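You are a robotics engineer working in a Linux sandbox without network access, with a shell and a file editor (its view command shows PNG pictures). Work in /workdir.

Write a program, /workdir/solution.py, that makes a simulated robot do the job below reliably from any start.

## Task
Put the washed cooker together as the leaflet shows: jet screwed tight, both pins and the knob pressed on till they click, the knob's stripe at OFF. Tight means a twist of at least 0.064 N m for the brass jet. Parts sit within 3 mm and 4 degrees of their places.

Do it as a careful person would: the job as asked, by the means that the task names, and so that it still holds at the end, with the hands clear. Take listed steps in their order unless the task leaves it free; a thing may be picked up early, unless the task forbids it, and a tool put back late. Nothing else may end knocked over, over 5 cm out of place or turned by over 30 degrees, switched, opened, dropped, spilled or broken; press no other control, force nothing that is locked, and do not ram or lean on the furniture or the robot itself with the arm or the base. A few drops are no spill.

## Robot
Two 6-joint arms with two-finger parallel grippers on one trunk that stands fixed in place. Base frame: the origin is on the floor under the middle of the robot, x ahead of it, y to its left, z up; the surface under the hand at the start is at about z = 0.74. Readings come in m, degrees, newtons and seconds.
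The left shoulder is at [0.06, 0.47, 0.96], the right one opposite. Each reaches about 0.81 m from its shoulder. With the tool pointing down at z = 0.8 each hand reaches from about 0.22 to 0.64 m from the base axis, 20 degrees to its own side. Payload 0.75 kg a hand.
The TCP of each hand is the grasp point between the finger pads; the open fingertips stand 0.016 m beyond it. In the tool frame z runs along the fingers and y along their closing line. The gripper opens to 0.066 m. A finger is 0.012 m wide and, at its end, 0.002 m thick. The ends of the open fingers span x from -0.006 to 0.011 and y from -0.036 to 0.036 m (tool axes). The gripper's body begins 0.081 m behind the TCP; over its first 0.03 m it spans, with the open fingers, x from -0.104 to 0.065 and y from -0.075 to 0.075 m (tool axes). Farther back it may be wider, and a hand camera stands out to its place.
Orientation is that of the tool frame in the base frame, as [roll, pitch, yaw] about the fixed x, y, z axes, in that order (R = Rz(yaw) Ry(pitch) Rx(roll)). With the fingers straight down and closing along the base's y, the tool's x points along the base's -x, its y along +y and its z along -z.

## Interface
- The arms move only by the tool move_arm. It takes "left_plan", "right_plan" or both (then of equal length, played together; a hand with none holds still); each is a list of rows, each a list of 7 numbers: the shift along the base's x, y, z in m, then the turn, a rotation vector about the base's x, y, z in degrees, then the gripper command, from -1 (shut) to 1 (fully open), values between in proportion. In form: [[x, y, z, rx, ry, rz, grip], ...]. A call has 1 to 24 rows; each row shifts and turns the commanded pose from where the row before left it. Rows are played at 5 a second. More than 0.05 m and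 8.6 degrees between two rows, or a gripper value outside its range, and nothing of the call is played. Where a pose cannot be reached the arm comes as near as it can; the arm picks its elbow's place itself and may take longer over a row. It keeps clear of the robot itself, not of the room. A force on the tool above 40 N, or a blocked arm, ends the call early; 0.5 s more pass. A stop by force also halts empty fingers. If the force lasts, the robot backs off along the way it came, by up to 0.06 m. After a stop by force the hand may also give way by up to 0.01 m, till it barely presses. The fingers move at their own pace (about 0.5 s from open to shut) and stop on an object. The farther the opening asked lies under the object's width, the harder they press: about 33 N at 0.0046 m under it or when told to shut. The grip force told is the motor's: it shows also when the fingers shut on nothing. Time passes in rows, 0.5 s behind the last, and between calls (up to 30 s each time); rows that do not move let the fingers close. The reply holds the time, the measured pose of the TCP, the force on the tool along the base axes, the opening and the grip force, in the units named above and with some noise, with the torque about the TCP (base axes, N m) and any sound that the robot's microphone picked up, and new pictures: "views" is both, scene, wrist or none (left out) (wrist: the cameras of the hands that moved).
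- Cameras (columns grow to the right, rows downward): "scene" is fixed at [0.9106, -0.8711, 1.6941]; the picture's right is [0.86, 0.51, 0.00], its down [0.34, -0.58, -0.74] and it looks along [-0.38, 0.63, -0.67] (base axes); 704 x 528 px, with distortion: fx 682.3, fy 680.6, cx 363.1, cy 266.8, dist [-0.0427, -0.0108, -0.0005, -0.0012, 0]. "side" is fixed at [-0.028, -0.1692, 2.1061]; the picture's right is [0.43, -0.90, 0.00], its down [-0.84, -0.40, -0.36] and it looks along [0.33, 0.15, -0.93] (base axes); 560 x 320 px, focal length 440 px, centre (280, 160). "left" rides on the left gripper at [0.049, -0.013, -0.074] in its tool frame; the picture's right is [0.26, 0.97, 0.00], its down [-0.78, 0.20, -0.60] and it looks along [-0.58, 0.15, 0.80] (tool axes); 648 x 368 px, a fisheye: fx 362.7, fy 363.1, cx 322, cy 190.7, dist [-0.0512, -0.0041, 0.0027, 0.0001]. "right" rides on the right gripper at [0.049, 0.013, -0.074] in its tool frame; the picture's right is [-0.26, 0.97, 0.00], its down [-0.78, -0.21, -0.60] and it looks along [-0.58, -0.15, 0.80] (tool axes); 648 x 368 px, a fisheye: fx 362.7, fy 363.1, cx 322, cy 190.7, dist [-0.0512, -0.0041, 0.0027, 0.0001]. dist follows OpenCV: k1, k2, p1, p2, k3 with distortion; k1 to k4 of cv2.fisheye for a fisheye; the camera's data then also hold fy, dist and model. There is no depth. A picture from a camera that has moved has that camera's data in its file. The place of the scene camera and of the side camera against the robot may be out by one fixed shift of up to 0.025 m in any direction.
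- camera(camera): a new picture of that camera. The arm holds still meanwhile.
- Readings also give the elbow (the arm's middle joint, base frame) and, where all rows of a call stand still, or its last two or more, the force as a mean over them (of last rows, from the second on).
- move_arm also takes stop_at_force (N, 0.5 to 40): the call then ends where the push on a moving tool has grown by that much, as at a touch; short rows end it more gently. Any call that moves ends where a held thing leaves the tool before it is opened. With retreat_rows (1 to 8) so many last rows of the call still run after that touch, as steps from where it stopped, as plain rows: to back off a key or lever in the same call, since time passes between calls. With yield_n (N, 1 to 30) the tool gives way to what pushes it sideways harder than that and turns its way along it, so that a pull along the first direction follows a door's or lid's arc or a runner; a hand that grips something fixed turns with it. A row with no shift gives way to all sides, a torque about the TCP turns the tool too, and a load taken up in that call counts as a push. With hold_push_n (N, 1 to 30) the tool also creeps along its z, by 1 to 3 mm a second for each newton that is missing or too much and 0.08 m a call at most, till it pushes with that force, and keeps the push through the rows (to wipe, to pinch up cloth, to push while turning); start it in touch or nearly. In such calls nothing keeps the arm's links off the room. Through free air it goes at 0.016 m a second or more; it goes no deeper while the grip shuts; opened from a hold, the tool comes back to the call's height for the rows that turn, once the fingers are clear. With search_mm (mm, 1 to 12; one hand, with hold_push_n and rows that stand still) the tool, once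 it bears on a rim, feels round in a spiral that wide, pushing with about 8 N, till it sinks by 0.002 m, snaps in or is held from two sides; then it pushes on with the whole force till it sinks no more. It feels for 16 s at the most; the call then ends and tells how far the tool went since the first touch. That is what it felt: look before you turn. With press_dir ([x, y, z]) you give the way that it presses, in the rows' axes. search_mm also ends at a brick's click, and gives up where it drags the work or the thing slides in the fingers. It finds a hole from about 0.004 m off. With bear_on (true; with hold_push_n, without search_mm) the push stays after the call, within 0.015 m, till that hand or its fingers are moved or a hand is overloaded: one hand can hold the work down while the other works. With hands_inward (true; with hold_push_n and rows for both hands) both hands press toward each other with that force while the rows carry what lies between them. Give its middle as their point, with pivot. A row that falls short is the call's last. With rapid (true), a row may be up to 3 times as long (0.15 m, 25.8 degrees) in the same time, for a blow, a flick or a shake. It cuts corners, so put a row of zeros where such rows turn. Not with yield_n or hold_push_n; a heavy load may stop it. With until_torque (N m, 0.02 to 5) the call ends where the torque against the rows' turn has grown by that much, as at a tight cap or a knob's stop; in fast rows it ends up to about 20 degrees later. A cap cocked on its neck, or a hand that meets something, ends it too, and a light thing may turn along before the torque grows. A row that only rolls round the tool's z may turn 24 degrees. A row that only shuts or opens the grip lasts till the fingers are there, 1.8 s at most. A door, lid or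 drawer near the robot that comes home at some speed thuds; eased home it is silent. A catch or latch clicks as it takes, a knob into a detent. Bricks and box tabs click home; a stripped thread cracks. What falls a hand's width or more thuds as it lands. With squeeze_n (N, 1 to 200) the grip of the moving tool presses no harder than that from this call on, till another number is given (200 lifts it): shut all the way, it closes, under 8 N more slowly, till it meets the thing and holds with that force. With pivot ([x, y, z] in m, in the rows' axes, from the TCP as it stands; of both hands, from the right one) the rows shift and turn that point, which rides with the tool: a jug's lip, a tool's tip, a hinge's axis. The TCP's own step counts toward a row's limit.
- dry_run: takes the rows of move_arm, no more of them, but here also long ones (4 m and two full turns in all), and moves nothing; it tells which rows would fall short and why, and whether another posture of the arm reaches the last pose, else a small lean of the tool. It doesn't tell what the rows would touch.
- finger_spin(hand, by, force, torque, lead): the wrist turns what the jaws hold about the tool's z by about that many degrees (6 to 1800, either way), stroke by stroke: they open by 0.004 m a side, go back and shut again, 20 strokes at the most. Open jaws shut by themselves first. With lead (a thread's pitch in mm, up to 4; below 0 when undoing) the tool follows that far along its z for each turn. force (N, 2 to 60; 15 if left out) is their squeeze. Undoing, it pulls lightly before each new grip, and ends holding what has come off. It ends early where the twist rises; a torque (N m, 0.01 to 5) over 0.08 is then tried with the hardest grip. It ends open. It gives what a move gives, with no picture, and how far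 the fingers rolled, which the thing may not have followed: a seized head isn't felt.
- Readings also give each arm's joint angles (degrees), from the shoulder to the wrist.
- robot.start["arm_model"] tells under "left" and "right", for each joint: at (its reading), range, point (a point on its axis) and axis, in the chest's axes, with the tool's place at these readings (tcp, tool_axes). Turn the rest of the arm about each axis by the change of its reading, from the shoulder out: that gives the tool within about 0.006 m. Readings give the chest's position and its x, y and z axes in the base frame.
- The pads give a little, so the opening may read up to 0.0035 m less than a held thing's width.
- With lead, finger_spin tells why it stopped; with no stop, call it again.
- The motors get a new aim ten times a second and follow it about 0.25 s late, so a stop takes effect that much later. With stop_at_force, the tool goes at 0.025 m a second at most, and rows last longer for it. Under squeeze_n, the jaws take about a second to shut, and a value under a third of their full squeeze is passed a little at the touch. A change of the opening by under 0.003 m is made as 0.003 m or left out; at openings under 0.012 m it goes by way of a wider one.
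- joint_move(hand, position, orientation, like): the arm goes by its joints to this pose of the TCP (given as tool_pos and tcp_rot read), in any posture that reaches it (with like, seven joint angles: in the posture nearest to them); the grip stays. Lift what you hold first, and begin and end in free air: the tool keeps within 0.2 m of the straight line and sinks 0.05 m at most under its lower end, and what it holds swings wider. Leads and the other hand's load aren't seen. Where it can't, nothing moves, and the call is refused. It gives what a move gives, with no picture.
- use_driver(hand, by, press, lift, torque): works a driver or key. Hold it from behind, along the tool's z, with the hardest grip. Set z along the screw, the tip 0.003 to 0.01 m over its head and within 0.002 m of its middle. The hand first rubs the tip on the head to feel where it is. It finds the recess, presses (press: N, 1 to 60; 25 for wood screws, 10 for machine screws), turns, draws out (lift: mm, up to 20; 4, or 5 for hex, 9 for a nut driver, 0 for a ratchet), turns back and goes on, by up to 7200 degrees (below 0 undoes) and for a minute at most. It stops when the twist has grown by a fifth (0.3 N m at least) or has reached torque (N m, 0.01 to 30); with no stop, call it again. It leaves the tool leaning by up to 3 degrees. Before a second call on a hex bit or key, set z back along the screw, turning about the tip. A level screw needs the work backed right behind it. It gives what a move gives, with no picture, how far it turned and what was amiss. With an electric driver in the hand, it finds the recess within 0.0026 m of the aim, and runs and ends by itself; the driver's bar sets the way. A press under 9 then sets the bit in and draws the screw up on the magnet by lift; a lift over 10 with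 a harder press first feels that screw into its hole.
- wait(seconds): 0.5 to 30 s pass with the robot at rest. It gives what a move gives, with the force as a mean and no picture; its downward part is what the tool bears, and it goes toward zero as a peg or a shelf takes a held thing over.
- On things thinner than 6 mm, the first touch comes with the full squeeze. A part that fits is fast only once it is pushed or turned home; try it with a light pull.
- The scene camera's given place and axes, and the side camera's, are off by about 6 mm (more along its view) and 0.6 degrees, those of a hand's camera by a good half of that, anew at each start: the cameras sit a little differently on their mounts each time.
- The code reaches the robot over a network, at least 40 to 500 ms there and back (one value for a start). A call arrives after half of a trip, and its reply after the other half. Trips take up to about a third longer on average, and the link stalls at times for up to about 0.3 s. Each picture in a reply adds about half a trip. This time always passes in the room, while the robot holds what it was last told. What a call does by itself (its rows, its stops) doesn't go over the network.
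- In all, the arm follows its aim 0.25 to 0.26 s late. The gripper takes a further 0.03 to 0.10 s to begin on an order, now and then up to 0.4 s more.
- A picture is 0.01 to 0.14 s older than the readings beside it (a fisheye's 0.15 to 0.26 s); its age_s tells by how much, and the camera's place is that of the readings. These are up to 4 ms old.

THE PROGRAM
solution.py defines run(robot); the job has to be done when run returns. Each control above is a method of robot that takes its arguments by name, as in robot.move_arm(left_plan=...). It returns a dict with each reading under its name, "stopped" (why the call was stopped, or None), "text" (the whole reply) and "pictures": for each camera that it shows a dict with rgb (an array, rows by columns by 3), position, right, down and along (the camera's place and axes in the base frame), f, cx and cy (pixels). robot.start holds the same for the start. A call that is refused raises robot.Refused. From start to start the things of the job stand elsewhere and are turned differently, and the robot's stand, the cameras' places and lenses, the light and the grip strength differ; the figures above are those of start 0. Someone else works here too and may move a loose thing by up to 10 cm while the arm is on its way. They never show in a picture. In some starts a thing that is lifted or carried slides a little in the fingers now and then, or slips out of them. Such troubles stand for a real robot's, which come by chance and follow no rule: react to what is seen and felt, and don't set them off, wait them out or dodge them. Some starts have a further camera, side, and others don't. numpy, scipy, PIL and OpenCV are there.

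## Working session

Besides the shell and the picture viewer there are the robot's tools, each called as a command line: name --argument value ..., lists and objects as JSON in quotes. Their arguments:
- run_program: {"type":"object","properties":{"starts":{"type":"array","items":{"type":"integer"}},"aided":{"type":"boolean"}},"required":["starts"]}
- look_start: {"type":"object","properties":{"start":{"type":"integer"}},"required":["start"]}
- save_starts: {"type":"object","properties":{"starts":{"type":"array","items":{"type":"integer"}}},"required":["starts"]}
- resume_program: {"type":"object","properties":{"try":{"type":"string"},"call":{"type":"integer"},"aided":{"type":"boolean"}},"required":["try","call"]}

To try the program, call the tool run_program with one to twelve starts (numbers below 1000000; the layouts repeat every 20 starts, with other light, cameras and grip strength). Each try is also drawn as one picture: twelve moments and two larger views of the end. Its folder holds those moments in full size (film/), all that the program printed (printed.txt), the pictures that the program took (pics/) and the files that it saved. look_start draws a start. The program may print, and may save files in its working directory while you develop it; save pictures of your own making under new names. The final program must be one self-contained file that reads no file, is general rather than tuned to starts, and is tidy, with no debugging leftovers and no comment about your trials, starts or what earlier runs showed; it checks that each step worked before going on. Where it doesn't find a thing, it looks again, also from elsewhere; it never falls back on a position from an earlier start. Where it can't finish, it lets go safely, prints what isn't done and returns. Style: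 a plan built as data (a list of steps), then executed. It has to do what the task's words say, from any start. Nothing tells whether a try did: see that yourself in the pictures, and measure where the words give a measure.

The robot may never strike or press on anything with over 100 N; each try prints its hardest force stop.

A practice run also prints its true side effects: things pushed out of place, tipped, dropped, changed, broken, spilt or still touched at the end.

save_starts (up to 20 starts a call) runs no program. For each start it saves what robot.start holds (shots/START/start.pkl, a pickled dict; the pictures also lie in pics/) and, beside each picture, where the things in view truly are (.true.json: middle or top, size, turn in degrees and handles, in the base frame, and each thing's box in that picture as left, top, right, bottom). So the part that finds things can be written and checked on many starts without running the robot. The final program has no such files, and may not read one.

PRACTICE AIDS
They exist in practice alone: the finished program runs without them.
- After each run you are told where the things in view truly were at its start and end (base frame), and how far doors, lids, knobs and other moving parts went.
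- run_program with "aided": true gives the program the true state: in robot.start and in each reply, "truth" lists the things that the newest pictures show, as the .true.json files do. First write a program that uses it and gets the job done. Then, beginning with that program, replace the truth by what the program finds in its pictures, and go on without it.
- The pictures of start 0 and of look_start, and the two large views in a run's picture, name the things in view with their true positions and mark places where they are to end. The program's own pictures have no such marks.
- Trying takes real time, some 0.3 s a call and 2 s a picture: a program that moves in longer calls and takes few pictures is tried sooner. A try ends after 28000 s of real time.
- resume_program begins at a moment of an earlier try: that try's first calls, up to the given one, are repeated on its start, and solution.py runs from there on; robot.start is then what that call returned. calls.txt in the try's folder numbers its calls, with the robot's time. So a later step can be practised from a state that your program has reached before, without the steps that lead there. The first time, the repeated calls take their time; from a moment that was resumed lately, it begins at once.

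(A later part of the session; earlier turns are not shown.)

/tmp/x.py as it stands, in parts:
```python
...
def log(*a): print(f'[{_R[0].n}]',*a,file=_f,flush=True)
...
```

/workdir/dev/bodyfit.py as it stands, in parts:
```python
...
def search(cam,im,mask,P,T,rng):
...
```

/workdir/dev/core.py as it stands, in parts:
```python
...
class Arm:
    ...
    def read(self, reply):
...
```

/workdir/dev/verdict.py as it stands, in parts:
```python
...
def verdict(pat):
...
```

run_program --starts '[228,225,220,226,230,224,312,313,315,317,318,319]' --aided true

```text
start 228: the program ran to its end; ended at 1586 s after 829 calls; force stops 0; side effects: none; picture: runs/052_start228/film.png
truly, at the start (base frame, m): spare cooker body middle [0.456, -0.025, 0.785], turned -94.0 degrees; mixing tube middle [0.57, -0.433, 0.761], turned -90.0 degrees; burner head middle [0.352, -0.244, 0.755], turned -90.0 degrees; brass burner crown middle [0.352, -0.346, 0.754], turned -90.0 degrees; burner cap middle [0.405, -0.431, 0.751], turned -90.0 degrees; drip ring middle [0.522, -0.294, 0.753], turned -90.0 degrees; spare pan support middle [0.51, 0.286, 0.774], turned -164.0 degrees; knob collar middle [0.328, 0.382, 0.748], turned -84.0 degrees; brass jet middle [0.49, -0.433, 0.754], turned 90.0 degrees; spare cooker knob middle [0.336, 0.309, 0.756], turned -84.0 degrees; spark pin middle [0.348, 0.2, 0.765], turned 96.0 degrees; flame sensor middle [0.344, 0.24, 0.765], turned 96.0 degrees; burner tray middle [0.46, -0.33, 0.747], turned -90.0 degrees; pin block middle [0.346, 0.22, 0.75], turned -84.0 degrees; pan support tray middle [0.455, 0.307, 0.747], turned -84.0 degrees
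truly, at the end (base frame, m): spare cooker body middle [0.457, -0.025, 0.785], turned -94.0 degrees; mixing tube middle [0.482, -0.027, 0.809], turned -45.0 degrees; burner head middle [0.482, -0.027, 0.818], turned -72.0 degrees; brass burner crown middle [0.482, -0.028, 0.828], turned -125.0 degrees; burner cap middle [0.482, -0.027, 0.84], turned 14.0 degrees; drip ring middle [0.481, -0.028, 0.819], turned -82.0 degrees; spare pan support middle [0.48, -0.029, 0.84], turned 175.0 degrees; knob collar middle [0.347, -0.105, 0.815], turned -53.0 degrees; spare cooker knob middle [0.346, -0.106, 0.832], turned -94.0 degrees; spark pin middle [0.448, 0.013, 0.831], turned 88.0 degrees; flame sensor middle [0.443, -0.061, 0.831], turned 112.0 degrees; burner tray middle [0.46, -0.33, 0.747], turned -90.0 degrees; pan support tray middle [0.455, 0.307, 0.747], turned -84.0 degrees; pin block middle [0.345, 0.222, 0.75], turned -83.0 degrees; blue t-shirt middle [0.513, 0.749, 0.772], its own corners (two of the hem, then the upper outer ends) [[0.434, 0.745, 0.741], [0.506, 0.753, 0.741], [0.562, 0.651, 0.741], [0.458, 0.826, 0.741]], the middle of its top edge [0.597, 0.727, 0.745], 20% lying open
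The cooker is put together.

start 225: the program ran to its end; ended at 1800 s after 935 calls; force stops 0; side effects: none; picture: runs/052_start225/film.png
truly, at the start (base frame, m): spare cooker body middle [0.51, -0.02, 0.785], turned -90.0 degrees; mixing tube middle [0.752, -0.431, 0.757], turned 168.0 degrees; burner head middle [0.422, -0.223, 0.755], turned -102.0 degrees; brass burner crown middle [0.401, -0.323, 0.754], turned -102.0 degrees; burner cap middle [0.435, -0.417, 0.751], turned -102.0 degrees; drip ring middle [0.578, -0.308, 0.753], turned -102.0 degrees; spare pan support middle [0.546, 0.314, 0.774], turned 102.0 degrees; knob collar middle [0.384, 0.38, 0.748], turned -90.0 degrees; spare cooker knob middle [0.383, 0.306, 0.756], turned -90.0 degrees; spark pin middle [0.383, 0.197, 0.765], turned 90.0 degrees; flame sensor middle [0.383, 0.237, 0.765], turned 90.0 degrees; pin block middle [0.383, 0.217, 0.75], turned -90.0 degrees; burner tray middle [0.51, -0.33, 0.747], turned -102.0 degrees; pan support tray middle [0.501, 0.291, 0.747], turned -90.0 degrees
truly, at the end (base frame, m): spare cooker body middle [0.51, -0.02, 0.785], turned -90.0 degrees; mixing tube middle [0.535, -0.02, 0.809], turned -144.0 degrees; burner head middle [0.535, -0.021, 0.818], turned -125.0 degrees; brass burner crown middle [0.535, -0.021, 0.828], turned -139.0 degrees; burner cap middle [0.535, -0.021, 0.84], turned -104.0 degrees; drip ring middle [0.535, -0.02, 0.819], turned -17.0 degrees; spare pan support middle [0.535, -0.02, 0.84], turned -1.0 degrees; knob collar middle [0.406, -0.109, 0.815], turned -90.0 degrees; spare cooker knob middle [0.405, -0.108, 0.832], turned -89.0 degrees; spark pin middle [0.498, 0.017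, 0.831], turned 81.0 degrees; flame sensor middle [0.498, -0.057, 0.83], turned 36.0 degrees; pin block middle [0.382, 0.218, 0.75], turned -91.0 degrees; burner tray middle [0.51, -0.33, 0.747], turned -102.0 degrees; pan support tray middle [0.501, 0.291, 0.747], turned -90.0 degrees
burner cap: stopped in row 5 (right hand): the held thing left the tool; the commanded pose is now the measured one
pan support: stopped in row 6 (left hand): the held thing left the tool; the commanded pose is now the measured one
The cooker is put together.

start 220: the program ran to its end; ended at 1610 s after 913 calls; force stops 0; side effects: none; picture: runs/052_start220/film.png
truly, at the start (base frame, m): spare cooker body middle [0.495, 0.035, 0.785], turned -93.0 degrees; mixing tube middle [0.631, -0.381, 0.761], turned -91.0 degrees; burner head middle [0.415, -0.189, 0.755], turned -91.0 degrees; brass burner crown middle [0.414, -0.291, 0.754], turned -91.0 degrees; burner cap middle [0.466, -0.377, 0.751], turned -91.0 degrees; drip ring middle [0.584, -0.241, 0.753], turned -91.0 degrees; spare pan support middle [0.573, 0.329, 0.774], turned -89.0 degrees; knob collar middle [0.4, 0.415, 0.748], turned -89.0 degrees; brass jet middle [0.551, -0.38, 0.754], turned 89.0 degrees; spare cooker knob middle [0.378, 0.347, 0.756], turned -121.0 degrees; spark pin middle [0.402, 0.232, 0.765], turned 91.0 degrees; flame sensor middle [0.401, 0.272, 0.765], turned 91.0 degrees; pin block middle [0.401, 0.252, 0.75], turned -89.0 degrees; pan support tray middle [0.519, 0.329, 0.747], turned -89.0 degrees; burner tray middle [0.522, -0.276, 0.747], turned -91.0 degrees
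truly, at the end (base frame, m): spare cooker body middle [0.495, 0.035, 0.785], turned -93.0 degrees; mixing tube middle [0.519, 0.034, 0.809], turned -33.0 degrees; burner head middle [0.519, 0.033, 0.818], turned -118.0 degrees; brass burner crown middle [0.519, 0.033, 0.828], turned -33.0 degrees; burner cap middle [0.519, 0.033, 0.84], turned -106.0 degrees; drip ring middle [0.518, 0.034, 0.819], turned -40.0 degrees; spare pan support middle [0.517, 0.033, 0.84], turned -94.0 degrees; knob collar middle [0.385, -0.047, 0.815], turned -106.0 degrees; spare cooker knob middle [0.385, -0.047, 0.832], turned -91.0 degrees; spark pin middle [0.485, 0.073, 0.832], turned 90.0 degrees; flame sensor middle [0.481, -0.001, 0.832], turned 88.0 degrees; pin block middle [0.401, 0.253, 0.75], turned -90.0 degrees; pan support tray middle [0.519, 0.329, 0.747], turned -89.0 degrees; burner tray middle [0.522, -0.277, 0.747], turned -91.0 degrees
The cooker is put together.

start 226: the program ran to its end; ended at 1672 s after 848 calls; force stops 0; side effects: none; picture: runs/052_start226/film.png
truly, at the start (base frame, m): spare cooker body middle [0.468, -0.012, 0.785], turned -89.0 degrees; mixing tube middle [0.579, -0.435, 0.761], turned 63.0 degrees; burner head middle [0.332, -0.256, 0.755], turned -86.0 degrees; brass burner crown middle [0.338, -0.358, 0.754], turned -86.0 degrees; burner cap middle [0.397, -0.439, 0.751], turned -86.0 degrees; drip ring middle [0.505, -0.295, 0.753], turned -86.0 degrees; spare pan support middle [0.503, 0.288, 0.774], turned -88.0 degrees; knob collar middle [0.327, 0.369, 0.748], turned -88.0 degrees; brass jet middle [0.482, -0.436, 0.754], turned 94.0 degrees; spare cooker knob middle [0.366, 0.308, 0.756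], turned -172.0 degrees; spark pin middle [0.335, 0.186, 0.765], turned 92.0 degrees; flame sensor middle [0.333, 0.226, 0.765], turned 92.0 degrees; pin block middle [0.334, 0.206, 0.75], turned -88.0 degrees; pan support tray middle [0.449, 0.286, 0.747], turned -88.0 degrees; burner tray middle [0.445, -0.335, 0.747], turned -86.0 degrees; cooker leaflet middle [0.755, -0.011, 0.873], turned -86.0 degrees
truly, at the end (base frame, m): spare cooker body middle [0.467, -0.012, 0.785], turned -89.0 degrees; mixing tube middle [0.492, -0.012, 0.809], turned 115.0 degrees; burner head middle [0.492, -0.012, 0.818], turned -121.0 degrees; brass burner crown middle [0.492, -0.012, 0.828], turned -2.0 degrees; burner cap middle [0.493, -0.011, 0.84], turned 23.0 degrees; drip ring middle [0.491, -0.011, 0.819], turned -38.0 degrees; spare pan support middle [0.491, -0.011, 0.84], turned 180.0 degrees; knob collar middle [0.364, -0.102, 0.815], turned 166.0 degrees; spare cooker knob middle [0.364, -0.102, 0.832], turned -89.0 degrees; spark pin middle [0.455, 0.025, 0.831], turned 92.0 degrees; flame sensor middle [0.456, -0.049, 0.83], turned 58.0 degrees; burner tray middle [0.445, -0.335, 0.747], turned -86.0 degrees; pan support tray middle [0.449, 0.286, 0.747], turned -88.0 degrees; pin block middle [0.334, 0.209, 0.75], turned -89.0 degrees
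The cooker is put together.

start 230: the program ran to its end; ended at 1659 s after 795 calls; force stops 0; side effects: none; picture: runs/052_start230/film.png
truly, at the start (base frame, m): spare cooker body middle [0.408, 0.028, 0.785], turned -88.0 degrees; mixing tube middle [0.527, -0.388, 0.761], turned -90.0 degrees; burner head middle [0.31, -0.199, 0.755], turned -90.0 degrees; brass burner crown middle [0.309, -0.301, 0.754], turned -90.0 degrees; burner cap middle [0.362, -0.386, 0.751], turned -90.0 degrees; drip ring middle [0.48, -0.249, 0.753], turned -90.0 degrees; spare pan support middle [0.472, 0.335, 0.774], turned -89.0 degrees; knob collar middle [0.298, 0.421, 0.748], turned -89.0 degrees; brass jet middle [0.447, -0.388, 0.754], turned 90.0 degrees; spare cooker knob middle [0.276, 0.34, 0.756], turned 160.0 degrees; spark pin middle [0.301, 0.238, 0.765], turned 91.0 degrees; flame sensor middle [0.301, 0.278, 0.765], turned 91.0 degrees; pin block middle [0.301, 0.258, 0.75], turned -89.0 degrees; pan support tray middle [0.418, 0.334, 0.747], turned -89.0 degrees; burner tray middle [0.417, -0.285, 0.747], turned -90.0 degrees
truly, at the end (base frame, m): spare cooker body middle [0.408, 0.028, 0.785], turned -88.0 degrees; mixing tube middle [0.433, 0.029, 0.809], turned -53.0 degrees; burner head middle [0.433, 0.029, 0.818], turned -52.0 degrees; brass burner crown middle [0.434, 0.03, 0.828], turned -15.0 degrees; burner cap middle [0.434, 0.03, 0.84], turned -111.0 degrees; drip ring middle [0.432, 0.03, 0.819], turned -37.0 degrees; spare pan support middle [0.433, 0.031, 0.84], turned -178.0 degrees; knob collar middle [0.306, -0.064, 0.815], turned 118.0 degrees; brass jet middle [0.433, 0.029, 0.81], turned 88.0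 degrees; spare cooker knob middle [0.306, -0.064, 0.832], turned -88.0 degrees; spark pin middle [0.395, 0.065, 0.831], turned 92.0 degrees; flame sensor middle [0.397, -0.009, 0.831], turned 79.0 degrees; pan support tray middle [0.418, 0.334, 0.747], turned -89.0 degrees; pin block middle [0.301, 0.26, 0.75], turned -88.0 degrees; burner tray middle [0.417, -0.285, 0.747], turned -90.0 degrees
The cooker is put together.

start 224: the program ran to its end; ended at 1724 s after 838 calls; force stops 0; side effects: none; picture: runs/052_start224/film.png
truly, at the start (base frame, m): spare cooker body middle [0.48, 0.025, 0.785], turned -88.0 degrees; mixing tube middle [0.626, -0.376, 0.761], turned -90.0 degrees; burner head middle [0.408, -0.188, 0.755], turned -90.0 degrees; brass burner crown middle [0.408, -0.29, 0.754], turned -90.0 degrees; burner cap middle [0.461, -0.375, 0.751], turned -90.0 degrees; drip ring middle [0.578, -0.238, 0.753], turned -90.0 degrees; spare pan support middle [0.565, 0.314, 0.774], turned -90.0 degrees; knob collar middle [0.398, 0.414, 0.748], turned 69.0 degrees; brass jet middle [0.546, -0.377, 0.754], turned 90.0 degrees; spare cooker knob middle [0.393, 0.328, 0.756], turned -90.0 degrees; spark pin middle [0.393, 0.219, 0.765], turned 90.0 degrees; flame sensor middle [0.393, 0.259, 0.765], turned 90.0 degrees; pin block middle [0.393, 0.239, 0.75], turned -90.0 degrees; pan support tray middle [0.511, 0.314, 0.747], turned -90.0 degrees
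truly, at the end (base frame, m): spare cooker body middle [0.48, 0.024, 0.785], turned -88.0 degrees; mixing tube middle [0.505, 0.025, 0.809], turned -54.0 degrees; burner head middle [0.505, 0.024, 0.818], turned -123.0 degrees; brass burner crown middle [0.504, 0.024, 0.828], turned -4.0 degrees; burner cap middle [0.504, 0.024, 0.84], turned -101.0 degrees; drip ring middle [0.505, 0.025, 0.819], turned -26.0 degrees; spare pan support middle [0.506, 0.025, 0.84], turned -179.0 degrees; knob collar middle [0.377, -0.066, 0.815], turned 78.0 degrees; spare cooker knob middle [0.378, -0.067, 0.832], turned -89.0 degrees; spark pin middle [0.467, 0.061, 0.831], turned 86.0 degrees; flame sensor middle [0.469, -0.013, 0.83], turned 58.0 degrees; pin block middle [0.391, 0.238, 0.75], turned -89.0 degrees; pan support tray middle [0.511, 0.314, 0.747], turned -90.0 degrees; burner tray middle [0.516, -0.274, 0.747], turned -90.0 degrees
The cooker is put together.

start 312: the program ran to its end; ended at 1505 s after 826 calls; force stops 0; side effects: none; picture: runs/052_start312/film.png
truly, at the start (base frame, m): spare cooker body middle [0.465, 0.07, 0.785], turned -89.0 degrees; mixing tube middle [0.558, -0.338, 0.761], turned 4.0 degrees; burner head middle [0.344, -0.16, 0.755], turned -87.0 degrees; brass burner crown middle [0.349, -0.262, 0.754], turned -87.0 degrees; burner cap middle [0.406, -0.344, 0.751], turned -87.0 degrees; drip ring middle [0.516, -0.201, 0.753], turned -87.0 degrees; spare pan support middle [0.512, 0.341, 0.774], turned -170.0 degrees; knob collar middle [0.336, 0.464, 0.748], turned 33.0 degrees; brass jet middle [0.491, -0.342, 0.754], turned 93.0 degrees; spare cooker knob middle [0.345, 0.389, 0.756], turned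 -93.0 degrees; spark pin middle [0.339, 0.28, 0.765], turned 87.0 degrees; flame sensor middle [0.341, 0.32, 0.765], turned 87.0 degrees; pin block middle [0.34, 0.3, 0.75], turned -93.0 degrees; pan support tray middle [0.462, 0.368, 0.747], turned -93.0 degrees; burner tray middle [0.456, -0.24, 0.747], turned -87.0 degrees
truly, at the end (base frame, m): spare cooker body middle [0.402, 0.076, 0.785], turned -89.0 degrees; mixing tube middle [0.427, 0.076, 0.809], turned 46.0 degrees; burner head middle [0.427, 0.076, 0.818], turned -108.0 degrees; brass burner crown middle [0.427, 0.076, 0.828], turned -12.0 degrees; burner cap middle [0.427, 0.077, 0.84], turned -97.0 degrees; drip ring middle [0.428, 0.078, 0.819], turned -2.0 degrees; spare pan support middle [0.428, 0.078, 0.84], turned 91.0 degrees; knob collar middle [0.3, -0.014, 0.815], turned 21.0 degrees; spare cooker knob middle [0.299, -0.014, 0.832], turned -88.0 degrees; spark pin middle [0.39, 0.113, 0.831], turned 79.0 degrees; flame sensor middle [0.391, 0.039, 0.83], turned 48.0 degrees; pin block middle [0.338, 0.301, 0.75], turned -92.0 degrees; pan support tray middle [0.462, 0.368, 0.747], turned -93.0 degrees; burner tray middle [0.456, -0.24, 0.747], turned -87.0 degrees
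The cooker is put together.

start 313: the program ran to its end; ended at 2007 s after 928 calls; force stops 0; side effects: none; picture: runs/052_start313/film.png
truly, at the start (base frame, m): spare cooker body middle [0.491, -0.07, 0.785], turned -90.0 degrees; mixing tube middle [0.617, -0.486, 0.761], turned -88.0 degrees; burner head middle [0.392, -0.306, 0.755], turned -88.0 degrees; brass burner crown middle [0.396, -0.408, 0.754], turned -88.0 degrees; burner cap middle [0.452, -0.49, 0.751], turned -88.0 degrees; drip ring middle [0.564, -0.349, 0.753], turned -88.0 degrees; spare pan support middle [0.537, 0.25, 0.774], turned 86.0 degrees; knob collar middle [0.385, 0.322, 0.748], turned -94.0 degrees; brass jet middle [0.537, -0.489, 0.754], turned 92.0 degrees; spare cooker knob middle [0.38, 0.248, 0.756], turned -94.0 degrees; spark pin middle [0.372, 0.139, 0.765], turned 86.0 degrees; flame sensor middle [0.375, 0.179, 0.765], turned 86.0 degrees; pin block middle [0.374, 0.159, 0.75], turned -94.0 degrees; pan support tray middle [0.497, 0.226, 0.747], turned -94.0 degrees; burner tray middle [0.503, -0.387, 0.747], turned -88.0 degrees
truly, at the end (base frame, m): spare cooker body middle [0.492, -0.07, 0.785], turned -90.0 degrees; mixing tube middle [0.517, -0.07, 0.809], turned -50.0 degrees; burner head middle [0.517, -0.07, 0.818], turned -63.0 degrees; brass burner crown middle [0.518, -0.07, 0.828], turned -14.0 degrees; burner cap middle [0.518, -0.069, 0.84], turned 11.0 degrees; drip ring middle [0.516, -0.07, 0.819], turned -62.0 degrees; spare pan support middle [0.517, -0.069, 0.84], turned -2.0 degrees; knob collar middle [0.387, -0.158, 0.815], turned -93.0 degrees; brass jet middle [0.517, -0.07, 0.81], turned 137.0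 degrees; spare cooker knob middle [0.387, -0.158, 0.832], turned -90.0 degrees; spark pin middle [0.48, -0.033, 0.831], turned 62.0 degrees; flame sensor middle [0.48, -0.107, 0.831], turned 42.0 degrees; burner tray middle [0.503, -0.387, 0.747], turned -88.0 degrees; pin block middle [0.373, 0.16, 0.75], turned -94.0 degrees; pan support tray middle [0.497, 0.226, 0.747], turned -94.0 degrees; blue t-shirt middle [0.563, 0.7, 0.772], its own corners (two of the hem, then the upper outer ends) [[0.484, 0.695, 0.741], [0.556, 0.704, 0.741], [0.612, 0.601, 0.741], [0.508, 0.776, 0.741]], the middle of its top edge [0.647, 0.677, 0.745], 20% lying open
brass jet: the brass jet has been moved
The cooker is put together.

start 315: the program ran to its end; ended at 1597 s after 824 calls; force stops 0; side effects: none; picture: runs/052_start315/film.png
truly, at the start (base frame, m): spare cooker body middle [0.442, 0.034, 0.785], turned -88.0 degrees; mixing tube middle [0.568, -0.379, 0.761], turned -86.0 degrees; burner head middle [0.336, -0.208, 0.755], turned -86.0 degrees; brass burner crown middle [0.344, -0.31, 0.754], turned -86.0 degrees; burner cap middle [0.403, -0.39, 0.751], turned -86.0 degrees; drip ring middle [0.509, -0.245, 0.753], turned -86.0 degrees; spare pan support middle [0.504, 0.334, 0.774], turned -88.0 degrees; knob collar middle [0.358, 0.429, 0.748], turned -76.0 degrees; brass jet middle [0.488, -0.386, 0.754], turned 94.0 degrees; spare cooker knob middle [0.331, 0.343, 0.756], turned -88.0 degrees; spark pin middle [0.334, 0.234, 0.765], turned 92.0 degrees; flame sensor middle [0.333, 0.274, 0.765], turned 92.0 degrees; pin block middle [0.334, 0.254, 0.75], turned -88.0 degrees; burner tray middle [0.45, -0.285, 0.747], turned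 -86.0 degrees; pan support tray middle [0.45, 0.332, 0.747], turned -88.0 degrees
truly, at the end (base frame, m): spare cooker body middle [0.442, 0.034, 0.785], turned -88.0 degrees; mixing tube middle [0.466, 0.035, 0.809], turned -49.0 degrees; burner head middle [0.466, 0.035, 0.818], turned -36.0 degrees; brass burner crown middle [0.466, 0.034, 0.828], turned -13.0 degrees; burner cap middle [0.467, 0.035, 0.84], turned 23.0 degrees; drip ring middle [0.466, 0.036, 0.819], turned -44.0 degrees; spare pan support middle [0.466, 0.036, 0.84], turned -178.0 degrees; knob collar middle [0.34, -0.057, 0.815], turned -67.0 degrees; spare cooker knob middle [0.34, -0.058, 0.832], turned -88.0 degrees; spark pin middle [0.428, 0.071, 0.831], turned 85.0 degrees; flame sensor middle [0.431, -0.003, 0.831], turned 89.0 degrees; pin block middle [0.333, 0.257, 0.75], turned -88.0 degrees; pan support tray middle [0.449, 0.332, 0.747], turned -88.0 degrees; burner tray middle [0.45, -0.285, 0.747], turned -86.0 degrees
The cooker is put together.

start 317: the program ran to its end; ended at 1686 s after 906 calls; force stops 0; side effects: none; picture: runs/052_start317/film.png
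truly, at the start (base frame, m): spare cooker body middle [0.471, -0.024, 0.785], turned -86.0 degrees; mixing tube middle [0.661, -0.437, 0.752], turned 84.0 degrees; burner head middle [0.352, -0.244, 0.755], turned -90.0 degrees; brass burner crown middle [0.352, -0.346, 0.754], turned -90.0 degrees; burner cap middle [0.405, -0.431, 0.751], turned -90.0 degrees; drip ring middle [0.522, -0.294, 0.753], turned -90.0 degrees; spare pan support middle [0.508, 0.302, 0.774], turned -83.0 degrees; knob collar middle [0.338, 0.366, 0.748], turned -38.0 degrees; brass jet middle [0.49, -0.433, 0.754], turned 90.0 degrees; spare cooker knob middle [0.317, 0.296, 0.756], turned -173.0 degrees; spark pin middle [0.349, 0.187, 0.765], turned 97.0 degrees; flame sensor middle [0.344, 0.227, 0.765], turned 97.0 degrees; pin block middle [0.346, 0.207, 0.75], turned -83.0 degrees; burner tray middle [0.46, -0.33, 0.747], turned -90.0 degrees; pan support tray middle [0.454, 0.296, 0.747], turned -83.0 degrees
truly, at the end (base frame, m): spare cooker body middle [0.47, -0.024, 0.785], turned -86.0 degrees; mixing tube middle [0.495, -0.022, 0.809], turned 104.0 degrees; burner head middle [0.495, -0.023, 0.818], turned -119.0 degrees; brass burner crown middle [0.494, -0.023, 0.828], turned -2.0 degrees; burner cap middle [0.494, -0.023, 0.84], turned -109.0 degrees; drip ring middle [0.494, -0.022, 0.819], turned -65.0 degrees; spare pan support middle [0.493, -0.023, 0.84], turned -177.0 degrees; knob collar middle [0.373, -0.12, 0.815], turned -33.0 degrees; brass jet middle [0.495, -0.022, 0.81], turned 84.0 degrees; spare cooker knob middle [0.372, -0.12, 0.832], turned -86.0 degrees; spark pin middle [0.456, 0.012, 0.831], turned 100.0 degrees; flame sensor middle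 [0.461, -0.062, 0.832], turned 47.0 degrees; burner tray middle [0.46, -0.33, 0.747], turned -90.0 degrees; pan support tray middle [0.454, 0.296, 0.747], turned -83.0 degrees; pin block middle [0.347, 0.208, 0.75], turned -83.0 degrees; blue t-shirt middle [0.513, 0.75, 0.772], its own corners (two of the hem, then the upper outer ends) [[0.434, 0.745, 0.741], [0.506, 0.754, 0.741], [0.562, 0.651, 0.741], [0.458, 0.826, 0.741]], the middle of its top edge [0.597, 0.727, 0.745], 20% lying open
The cooker is put together.

start 318: the program ran to its end; ended at 2293 s after 1014 calls; force stops 0; side effects: none; picture: runs/052_start318/film.png
truly, at the start (base frame, m): spare cooker body middle [0.477, 0.028, 0.785], turned -3.0 degrees; mixing tube middle [0.57, -0.383, 0.761], turned -90.0 degrees; burner head middle [0.352, -0.194, 0.755], turned -90.0 degrees; brass burner crown middle [0.352, -0.296, 0.754], turned -90.0 degrees; burner cap middle [0.405, -0.381, 0.751], turned -90.0 degrees; drip ring middle [0.522, -0.244, 0.753], turned -90.0 degrees; spare pan support middle [0.5, 0.356, 0.774], turned -85.0 degrees; knob collar middle [0.327, 0.435, 0.748], turned -68.0 degrees; brass jet middle [0.49, -0.383, 0.754], turned 90.0 degrees; spare cooker knob middle [0.359, 0.338, 0.756], turned -4.0 degrees; spark pin middle [0.337, 0.246, 0.765], turned 95.0 degrees; flame sensor middle [0.334, 0.285, 0.765], turned 95.0 degrees; pin block middle [0.336, 0.266, 0.75], turned -85.0 degrees; pan support tray middle [0.446, 0.351, 0.747], turned -85.0 degrees; burner tray middle [0.46, -0.28, 0.747], turned -90.0 degrees
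truly, at the end (base frame, m): spare cooker body middle [0.479, 0.028, 0.785], turned -3.0 degrees; mixing tube middle [0.48, 0.053, 0.809], turned -26.0 degrees; burner head middle [0.48, 0.053, 0.818], turned -123.0 degrees; brass burner crown middle [0.48, 0.053, 0.828], turned -40.0 degrees; burner cap middle [0.481, 0.053, 0.84], turned 22.0 degrees; drip ring middle [0.479, 0.054, 0.819], turned -42.0 degrees; spare pan support middle [0.479, 0.053, 0.84], turned -94.0 degrees; knob collar middle [0.561, -0.081, 0.815], turned -52.0 degrees; spare cooker knob middle [0.561, -0.081, 0.832], turned -2.0 degrees; spark pin middle [0.441, 0.018, 0.831], turned 122.0 degrees; flame sensor middle [0.515, 0.014, 0.83], turned 33.0 degrees; pin block middle [0.335, 0.264, 0.75], turned -86.0 degrees; pan support tray middle [0.446, 0.351, 0.747], turned -85.0 degrees; burner tray middle [0.46, -0.28, 0.747], turned -90.0 degrees
spark pin: the spark pin has been moved
spark pin: the fingers met something beside the spark pin
spark pin: the spark pin has been moved
spark pin: the spark pin has been moved
The cooker is put together.

start 319: the program ran to its end; ended at 1664 s after 847 calls; force stops 0; side effects: none; picture: runs/052_start319/film.png
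truly, at the start (base frame, m): spare cooker body middle [0.477, 0.038, 0.785], turned -92.0 degrees; mixing tube middle [0.62, -0.383, 0.761], turned -90.0 degrees; burner head middle [0.402, -0.194, 0.755], turned -90.0 degrees; brass burner crown middle [0.402, -0.296, 0.754], turned -90.0 degrees; burner cap middle [0.455, -0.381, 0.751], turned -90.0 degrees; drip ring middle [0.572, -0.244, 0.753], turned -90.0 degrees; spare pan support middle [0.57, 0.338, 0.774], turned -91.0 degrees; knob collar middle [0.4, 0.43, 0.748], turned -91.0 degrees; brass jet middle [0.54, -0.383, 0.754], turned 90.0 degrees; spare cooker knob middle [0.398, 0.356, 0.756], turned -91.0 degrees; spark pin middle [0.396, 0.247, 0.765], turned 89.0 degrees; flame sensor middle [0.397, 0.287, 0.765], turned 89.0 degrees; pin block middle [0.396, 0.267, 0.75], turned -91.0 degrees; burner tray middle [0.51, -0.28, 0.747], turned -90.0 degrees; pan support tray middle [0.516, 0.339, 0.747], turned -91.0 degrees
truly, at the end (base frame, m): spare cooker body middle [0.478, 0.038, 0.785], turned -92.0 degrees; mixing tube middle [0.503, 0.038, 0.809], turned -68.0 degrees; burner head middle [0.503, 0.038, 0.818], turned -117.0 degrees; brass burner crown middle [0.504, 0.039, 0.828], turned -20.0 degrees; burner cap middle [0.504, 0.039, 0.84], turned -105.0 degrees; drip ring middle [0.502, 0.038, 0.819], turned -31.0 degrees; spare pan support middle [0.503, 0.038, 0.84], turned -92.0 degrees; knob collar middle [0.371, -0.047, 0.815], turned -92.0 degrees; brass jet middle [0.503, 0.037, 0.81], turned 80.0 degrees; spare cooker knob middle [0.37, -0.046, 0.832], turned -91.0 degrees; spark pin middle [0.467, 0.076, 0.831], turned 82.0 degrees; flame sensor middle [0.465, 0.002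, 0.832], turned 59.0 degrees; pin block middle [0.397, 0.268, 0.75], turned -91.0 degrees; pan support tray middle [0.516, 0.339, 0.747], turned -91.0 degrees; burner tray middle [0.51, -0.28, 0.747], turned -90.0 degrees
The cooker is put together.
```

```bash
cd /workdir; cd dev; cat verdict.py; python3 -c "
from verdict import verdict
verdict('052')"
```

```text
import pickle,glob,sys,numpy as np
from core import *
NAME={'jet':JET,'tube':TUBE,'sensor':SENSOR,'spark':SPARK,'head':HEAD,'crown':CROWN,'cap':CAP,'ring':RING,'collar':COLLAR,'knob':KNOB,'supp':SUPPORT}
def verdict(pat):
    for d in sorted(glob.glob(f'/workdir/runs/{pat}*')):
        try: L=pickle.load(open(d+'/log.pkl','rb')); T=L[-1]['truth']; b=T['body']
        except Exception: print(d[-12:],'no log'); continue
        C=upright([*b['centre'][:2],COOKER_TOP],b['yaw']+90)@frame([24.7*MM,0,0]); o=''
        for n,p in NAME.items():
            if n not in T: continue
            t=T[n]; q=(carry(inverse(C),[*t['centre'][:2],t['foot_top_z'][0]])-p.seat)*1e3; y=wrap(t['yaw']-b['yaw'],p.period) if n in('knob','supp') else 0
            bad=flat(q)>3 or abs(q[2])>2.5 or t['tilt']>3 or abs(y)>3
            if bad or n in('sensor','spark','knob','supp'): o+=f" {n}{'!' if bad else ''} {flat(q):.0f}/{q[2]:.0f}/t{t['tilt']}"+(f'/y{y:.0f}' if n in('knob','supp') else '')
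        print(d.split('/')[-1],o)
052_start220  sensor 0/1/t0 spark 1/1/t0 knob 1/0/t0/y2 supp 3/1/t0/y-1
052_start224  sensor 0/-1/t1 spark 1/0/t1 knob 1/0/t0/y-1 supp 1/1/t0/y-1
052_start225  sensor 0/-1/t1 spark 0/0/t0 knob 0/0/t0/y1 supp 0/1/t0/y-1
052_start226  sensor 1/-1/t1 spark 1/0/t1 knob 1/0/t0/y0 supp 1/1/t0/y-1
052_start228  sensor 1/0/t1 spark 1/0/t1 knob 0/0/t0/y0 supp 3/1/t0/y-1
052_start230  sensor 0/0/t0 spark 1/0/t1 knob 0/0/t0/y0 supp 2/1/t0/y0
052_start312  sensor 1/-1/t0 spark 1/0/t1 knob 1/0/t0/y1 supp 2/1/t0/y0
052_start313  sensor 0/0/t0 spark 0/0/t0 knob 0/0/t0/y0 supp 1/1/t0/y-2
052_start315  sensor 0/0/t1 spark 1/0/t1 knob 0/0/t0/y0 supp 1/1/t0/y0
052_start317  sensor 1/0/t0 spark 1/0/t1 knob 1/0/t0/y0 supp 2/1/t0/y-1
052_start318  sensor 0/-1/t0 spark 1/0/t1 knob 1/0/t0/y1 supp 1/1/t0/y-1
052_start319  sensor 1/1/t1 spark 1/0/t1 knob 1/0/t0/y1 supp 1/1/t0/y0
```

```bash
cd /workdir; awk '/STEP spark /,/STEP sensorS/' runs/052_start318/log.txt | cut -c1-220
```

```text
[329] STEP spark 829s
[332]     examine 1 0.38 0.38 at [492.5 228.  752.9] tilt 90 4
[338]     guesses 0 0.13 [([445, 223, 765], 0)] 0s
[341]     examine 1 0.37 0.37 at [435.4 223.  753.5] tilt 90 4
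[341]     guesses 1 0.13 [([488, 228, 755], 90)] 1s
[344]     examine 1 0.47 0.47 at [483.2 225.9 757.1] tilt 90 -171
[344]   found left [499.  228.3 757.2] T-err [160.  -15.4   8.2] Ttilt 0 looks 5
[344]   leg 92 left seat (-45,) 3s
[344]   pick lean -45 skew -18 azimuth 9 radial -29 facing 51 radial -50
[348]   settle 2 [ 0.3  0.2  0.6  0.1 -0.1  0. ]
[349]   RECOVER  the spark pin has been moved 
[352]   again spark 1
[355]     examine 1 0.40 0.40 at [482.4 225.5 757.7] tilt 90 1
[361]     guesses 0 0.13 [([580, 235, 765], 0)] 0s
[364]     examine 1 0.39 0.39 at [553.  234.1 754.4] tilt 90 3
[364]     guesses 1 0.13 [([614, 256, 755], 90), ([490, 228, 755], 90)] 1s
[367]     examine 1 0.40 0.40 at [610.3 244.7 753.9] tilt 90 -128
[371]     examine 1 0.44 0.44 at [504.5 228.  756. ] tilt 90 2
[383]     guesses 0 0.35 [([297, 216, 765], 0), ([512, 301, 765], 0), ([309, 458, 765], 0)] 1s
[386]     examine 1 0.38 0.38 at [298.6 215.6 764.4] tilt 0 52
[389]     examine 1 0.35 0.41 at [530.5 314.  753.1] tilt 90 105
[392]     examine 1 0.52 0.52 at [314.5 460.5 753.6] tilt 90 -178
[395]     examine 1 0.52 0.53 at [315.3 460.9 750.7] tilt 89 -177
[395]   found left [331.2 461.8 750.5] T-err [ -7.8 218.2   1.5] Ttilt 0 looks 14
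[395]   leg 219 left (array([ 54. , 105. ,   5.2]), 90, 'left') (-120,) 18s
[395]   pick lean -120 skew -35 azimuth 3 radial -2 facing -93 radial -50
[399]   settle 3 [ 0.1 -0.5  0.3 -0.1  0.1 -0.1]
[406]   sink [-0.   0.5  7.1  0.3  0.1 -0.2] F [-6.4, 0.3, 31.0] 32/0.43 59/0.48
[406]   RECOVER  the fingers met something beside the spark pin 
[409]   again spark 2
[412]     examine 1 0.42 0.42 at [322.6 462.4 746.4] tilt 90 -176
[418]     guesses 0 0.13 [([316, 464, 765], 0), ([246, 502, 765], 0)] 0s
[421]     examine 1 0.46 0.49 at [320.4 459.5 765. ] tilt 0 84
[421]   found left [320.4 459.5 749. ] T-err [-18.6 215.8  -0. ] Ttilt 0 looks 4
[421]   leg 17 left seat (6,) 1s
[421]   pick lean 6 skew 0 azimuth 36 radial -2 facing -45 radial -50
[424]   settle 2 [-0.1 -0.1  0.1  0.  -0.   0. ]
[425]   RECOVER  the spark pin has been moved 
[428]   again spark 3
[431]     examine 1 0.48 0.48 at [314.5 459.3 756. ] tilt 90 178
[434]     examine 1 0.46 0.46 at [314.5 459.1 756. ] tilt 90 178
[434]   found left [330.5 458.6 756. ] T-err [ -8.6 214.9   7. ] Ttilt 0 looks 2
[434]   leg 148 left (array([ 54. , 105. ,   5.2]), 90, 'left') (-90,) 17s
[434]   pick lean -90 skew 0 azimuth -2 radial -2 facing -93 radial -50
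[436]   settle 1 [ 0.7 -0.5  0.4 -0.   0.1  0.5]
[437]   RECOVER  the spark pin has been moved 
[440]   again spark 4
[443]     examine 1 0.41 0.43 at [310.6 458.1 766.1] tilt 0 -112
[449]     guesses 0 0.13 [([317, 463, 765], 0), ([277, 453, 765], 0)] 0s
[452]     examine 1 0.48 0.48 at [315.9 459.6 755.3] tilt 90 177
[455]     examine 1 0.44 0.44 at [313.5 459.5 766. ] tilt 0 -64
[458]     examine 1 0.36 0.36 at [276.8 456.8 765.1] tilt 0 -33
[458]     guesses 1 0.13 [([317, 461, 755], 90)] 1s
[461]     examine 1 0.45 0.45 at [314.8 459.9 755.3] tilt 90 177
[473]     guesses 0 0.35 [([338, 242, 765], 0), ([306, 452, 765], 0), ([512, 302, 765], 0)] 1s
[476]     examine 1 0.78 0.78 at [338.6 242.1 763.9] tilt 0 -44
[476]   found left [338.6 242.1 747.9] T-err [-0.4 -1.6 -1.1] Ttilt 0 looks 12
[476]   leg 13 left seat (6,) 2s
[476]   pick lean 6 skew 0 azimuth -60 radial -39 facing -45 radial -50
[479]   settle 2 [-0.3 -0.6 -0.1  0.   0.1 -0. ]
[487]   sink [ 0.1 -0.5 -0.7 -0.1 -0.3 -0.1] F [-0.3, -0.4, 3.1] 56/0.73 94/0.70
[494]   held [ 0.   0.3 -0.  -0.1 -0.   0. ] 71/0.74 1 open 8.8 T-err [-0.5 -0.9  0.1] Ttilt 1
[497]   held [-0.1 -0.   0.3  0.  -0.  -0. ] 59/0.62 37/0.46 32/0.38 21 open 8.8 T-err [ 0.3 -0.8  0.5] Ttilt 0
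[497]   see_cooker True [-0.3 -0.4  0.   0.   0.   0. ] 334/0.76
[500]   settle 3 [ 0.5  0.  -0.8  0.1  0.1  0. ]
[502]     push -4.0 [-1.8 -0.1  3.2] rot [0.  0.1 0.4] F [-6.6, 7.4, 8.4] T-seat [2.2 2.5 3.5] yaw 125 Ttilt 8
[502]   dab at [-0.2  0.   7. ] -> [-1.5 -0.1 -3.8] T-seat [2.2 2.5 3.5] yaw 125 Ttilt 8
[504]     push -6.0 [-1.9 -0.   2.5] rot [ 0.  -0.1  0.4] F [-2.8, 4.2, 9.1] T-seat [2.2 2.5 2.5] yaw 125 Ttilt 9
[505]     push -9.0 [-1.9  0.1  2.5] rot [ 0.  -0.   0.4] F [-4.6, 6.5, 13.0] T-seat [2.2 2.5 2.5] yaw 125 Ttilt 9
[506]    HEARD snap
[506]     push -12.0 [-1.5 -0.1 -0.7] rot [-0.  -0.1  0.4] F [-3.5, 3.3, 12.5] T-seat [2.3 1.5 0.5] yaw 125 Ttilt 8
[506]   before let go [-1.5 -0.1 -0.7] push -12.0
[510]   left T-seat [2.3 1.5 0.5] yaw 125 Ttilt 8 -> T-seat [2.3 1.5 0.5] yaw 125 Ttilt 8
[519]   inspect [-0.1 -0.4  0.5] [-5.8  4.6 -0. ] 121/0.67 cooker 368/0.73 193/0. | T-seat [2.3 1.5 0.5] yaw 125 Ttilt 8
[519] STEP sensorS 1204s
```

```bash
cd /workdir; grep -h "survey" runs/052_start318/log.txt | cut -c1-170; python3 - <<'EOF'
import glob,re,numpy as np,collections
T=collections.defaultdict(list);F=collections.defaultdict(list); S=collections.defaultdict(list)
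for d in sorted(glob.glob('/workdir/runs/04[3-9]*')+glob.glob('/workdir/runs/05*')):
    try: L=open(d+'/log.txt').read().split('\n')
    except: continue
    step='';last=None
    for l in L:
        m=re.search(r'STEP (\w+)',l)
        if m: step=m[1]
        m=re.search(r'survey (\w+) .*T-err \[([^\]]*)\]',l)
        if m: S[m[1]].append(np.hypot(*[float(x) for x in m[2].split()][:2]))
        if 'survey' in l and 'NONE' in l: S[l.split()[2]].append(999)
        m=re.search(r'examine (\d) ([\d.]+) .* tilt (\d+)',l)
        if m: last=(float(m[2]),int(m[1]),int(m[3]))
        m=re.search(r'found \w+ .*T-err \[([^\]]*)\].*Ttilt (\d+)',l)
        if m and last:
            e=np.hypot(*[float(x) for x in m[1].split()][:2])
            (T if e<22 else F)[step].append((last,d[-12:],round(e)))
for k in T:
    a=np.array([x[0][0] for x in T[k] if x[0][1]==1]); b=sorted([x[0][::2] for x in T[k] if x[0][1]==2])
    print(k,len(a),np.round(np.percentile(a,[0,5,25,50]),2),'stray',b[:8])
for k in F: print('FALSE',k,F[k])
for k in S: print(k,len(S[k]),'survey off >25mm:',(np.array(S[k])>25).sum())
EOF
```

```text
[47]   survey supp (array([501.1, 355.2, 743.7]), 'T-err [-1.2  0.9 -0.3] yaw 0 Ttilt 0')
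[47]   survey collar (array([328.5, 434.7, 743. ]), 'T-err [-1.1  0.6 -1. ] Ttilt 0')
[47]   survey knob (array([360.9, 336.9, 742.5]), 'T-err [-0.3 -0.1 -1.5] yaw 1 Ttilt 0')
[47]   survey sensor (array([335.2, 284. , 749.2]), 'T-err [-0.8 -0.2  0.2] Ttilt 0')
[47]   survey spark (array([469.2, 227. , 749.1]), 'T-err [130.4 -18.1   0.1] Ttilt 0')
[92]   survey ring (array([ 520.9, -247.1,  743.4]), 'T-err [-0.4  2.5 -0.6] Ttilt 0')
[92]   survey head (array([ 352.1, -198.1,  742. ]), 'T-err [ 0.3  0.1 -2. ] Ttilt 0')
[92]   survey crown (array([ 352. , -300.9,  740.8]), 'T-err [ 1.1 -0.8 -3.2] Ttilt 0')
[92]   survey cap (array([ 403. , -384.6,  743.9]), 'T-err [-0.1  1.  -0.1] Ttilt 0')
[92]   survey tube (array([ 567.3, -389.5,  743.6]), 'T-err [-0.7 -0.4 -0.4] Ttilt 0')
[92]   survey jet (array([ 487.4, -387.3,  743.3]), 'T-err [-0.7  1.  -0.7] yaw 3 Ttilt 0')
jet 43 [0.53 0.65 0.82 0.84] stray [(0.54, 0), (0.7, 0), (0.8, 0), (0.82, 0), (0.83, 0)]
tube 40 [0.56 0.58 0.61 0.66] stray [(0.55, 90), (0.67, 93), (0.68, 93), (0.7, 91), (0.7, 92)]
sensor 44 [0.69 0.73 0.76 0.78] stray [(0.46, 90), (0.48, 91), (0.5, 90), (0.52, 91), (0.62, 89), (0.68, 88), (0.69, 88)]
spark 41 [0.73 0.78 0.84 0.87] stray []
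head 43 [0.68 0.71 0.76 0.78] stray [(0.75, 0), (0.81, 0)]
crown 46 [0.83 0.86 0.88 0.88] stray [(0.78, 0), (0.83, 17), (0.84, 12), (0.86, 0)]
cap 45 [0.75 0.77 0.8  0.82] stray [(0.54, 0), (0.56, 0), (0.57, 0), (0.57, 0), (0.58, 0), (0.59, 0), (0.69, 1), (0.81, 0)]
ring 43 [0.64 0.65 0.72 0.74] stray [(0.5, 1), (0.6, 7), (0.67, 0), (0.67, 26), (0.7, 0)]
collar 38 [0.73 0.77 0.82 0.84] stray [(0.76, 0), (0.81, 0), (0.81, 0), (0.85, 0)]
knob 38 [0.67 0.7  0.75 0.78] stray [(0.65, 1), (0.67, 0), (0.68, 0), (0.7, 0), (0.7, 0), (0.7, 1), (0.71, 0), (0.71, 0)]
supp 37 [0.61 0.69 0.72 0.76] stray [(0.77, 0)]
FALSE spark [((0.45, 2, 0), '/044_start55', 158), ((0.51, 2, 0), '/044_start55', 161), ((0.44, 2, 0), '/044_start55', 156), ((0.52, 2, 0), '/044_start55', 157), ((0.41, 2, 0), '/044_start55', 159), ((0.47, 1, 90), '052_start318', 161), ((0.52, 1, 89), '052_start318', 218), ((0.46, 1, 0), '052_start318', 217), ((0.46, 1, 90), '052_start318', 215)]
FALSE jet [((0.43, 2, 96), '/044_start61', 310), ((0.45, 2, 98), '/044_start61', 339), ((0.42, 2, 95), '/044_start61', 352), ((0.45, 2, 86), '/044_start61', 302)]
FALSE tube [((0.69, 1, 88), '052_start317', 23)]
supp 54 survey off >25mm: 0
collar 54 survey off >25mm: 0
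knob 54 survey off >25mm: 0
sensor 54 survey off >25mm: 1
spark 54 survey off >25mm: 12
ring 54 survey off >25mm: 0
head 54 survey off >25mm: 1
crown 54 survey off >25mm: 0
cap 54 survey off >25mm: 1
tube 54 survey off >25mm: 3
jet 54 survey off >25mm: 0
```

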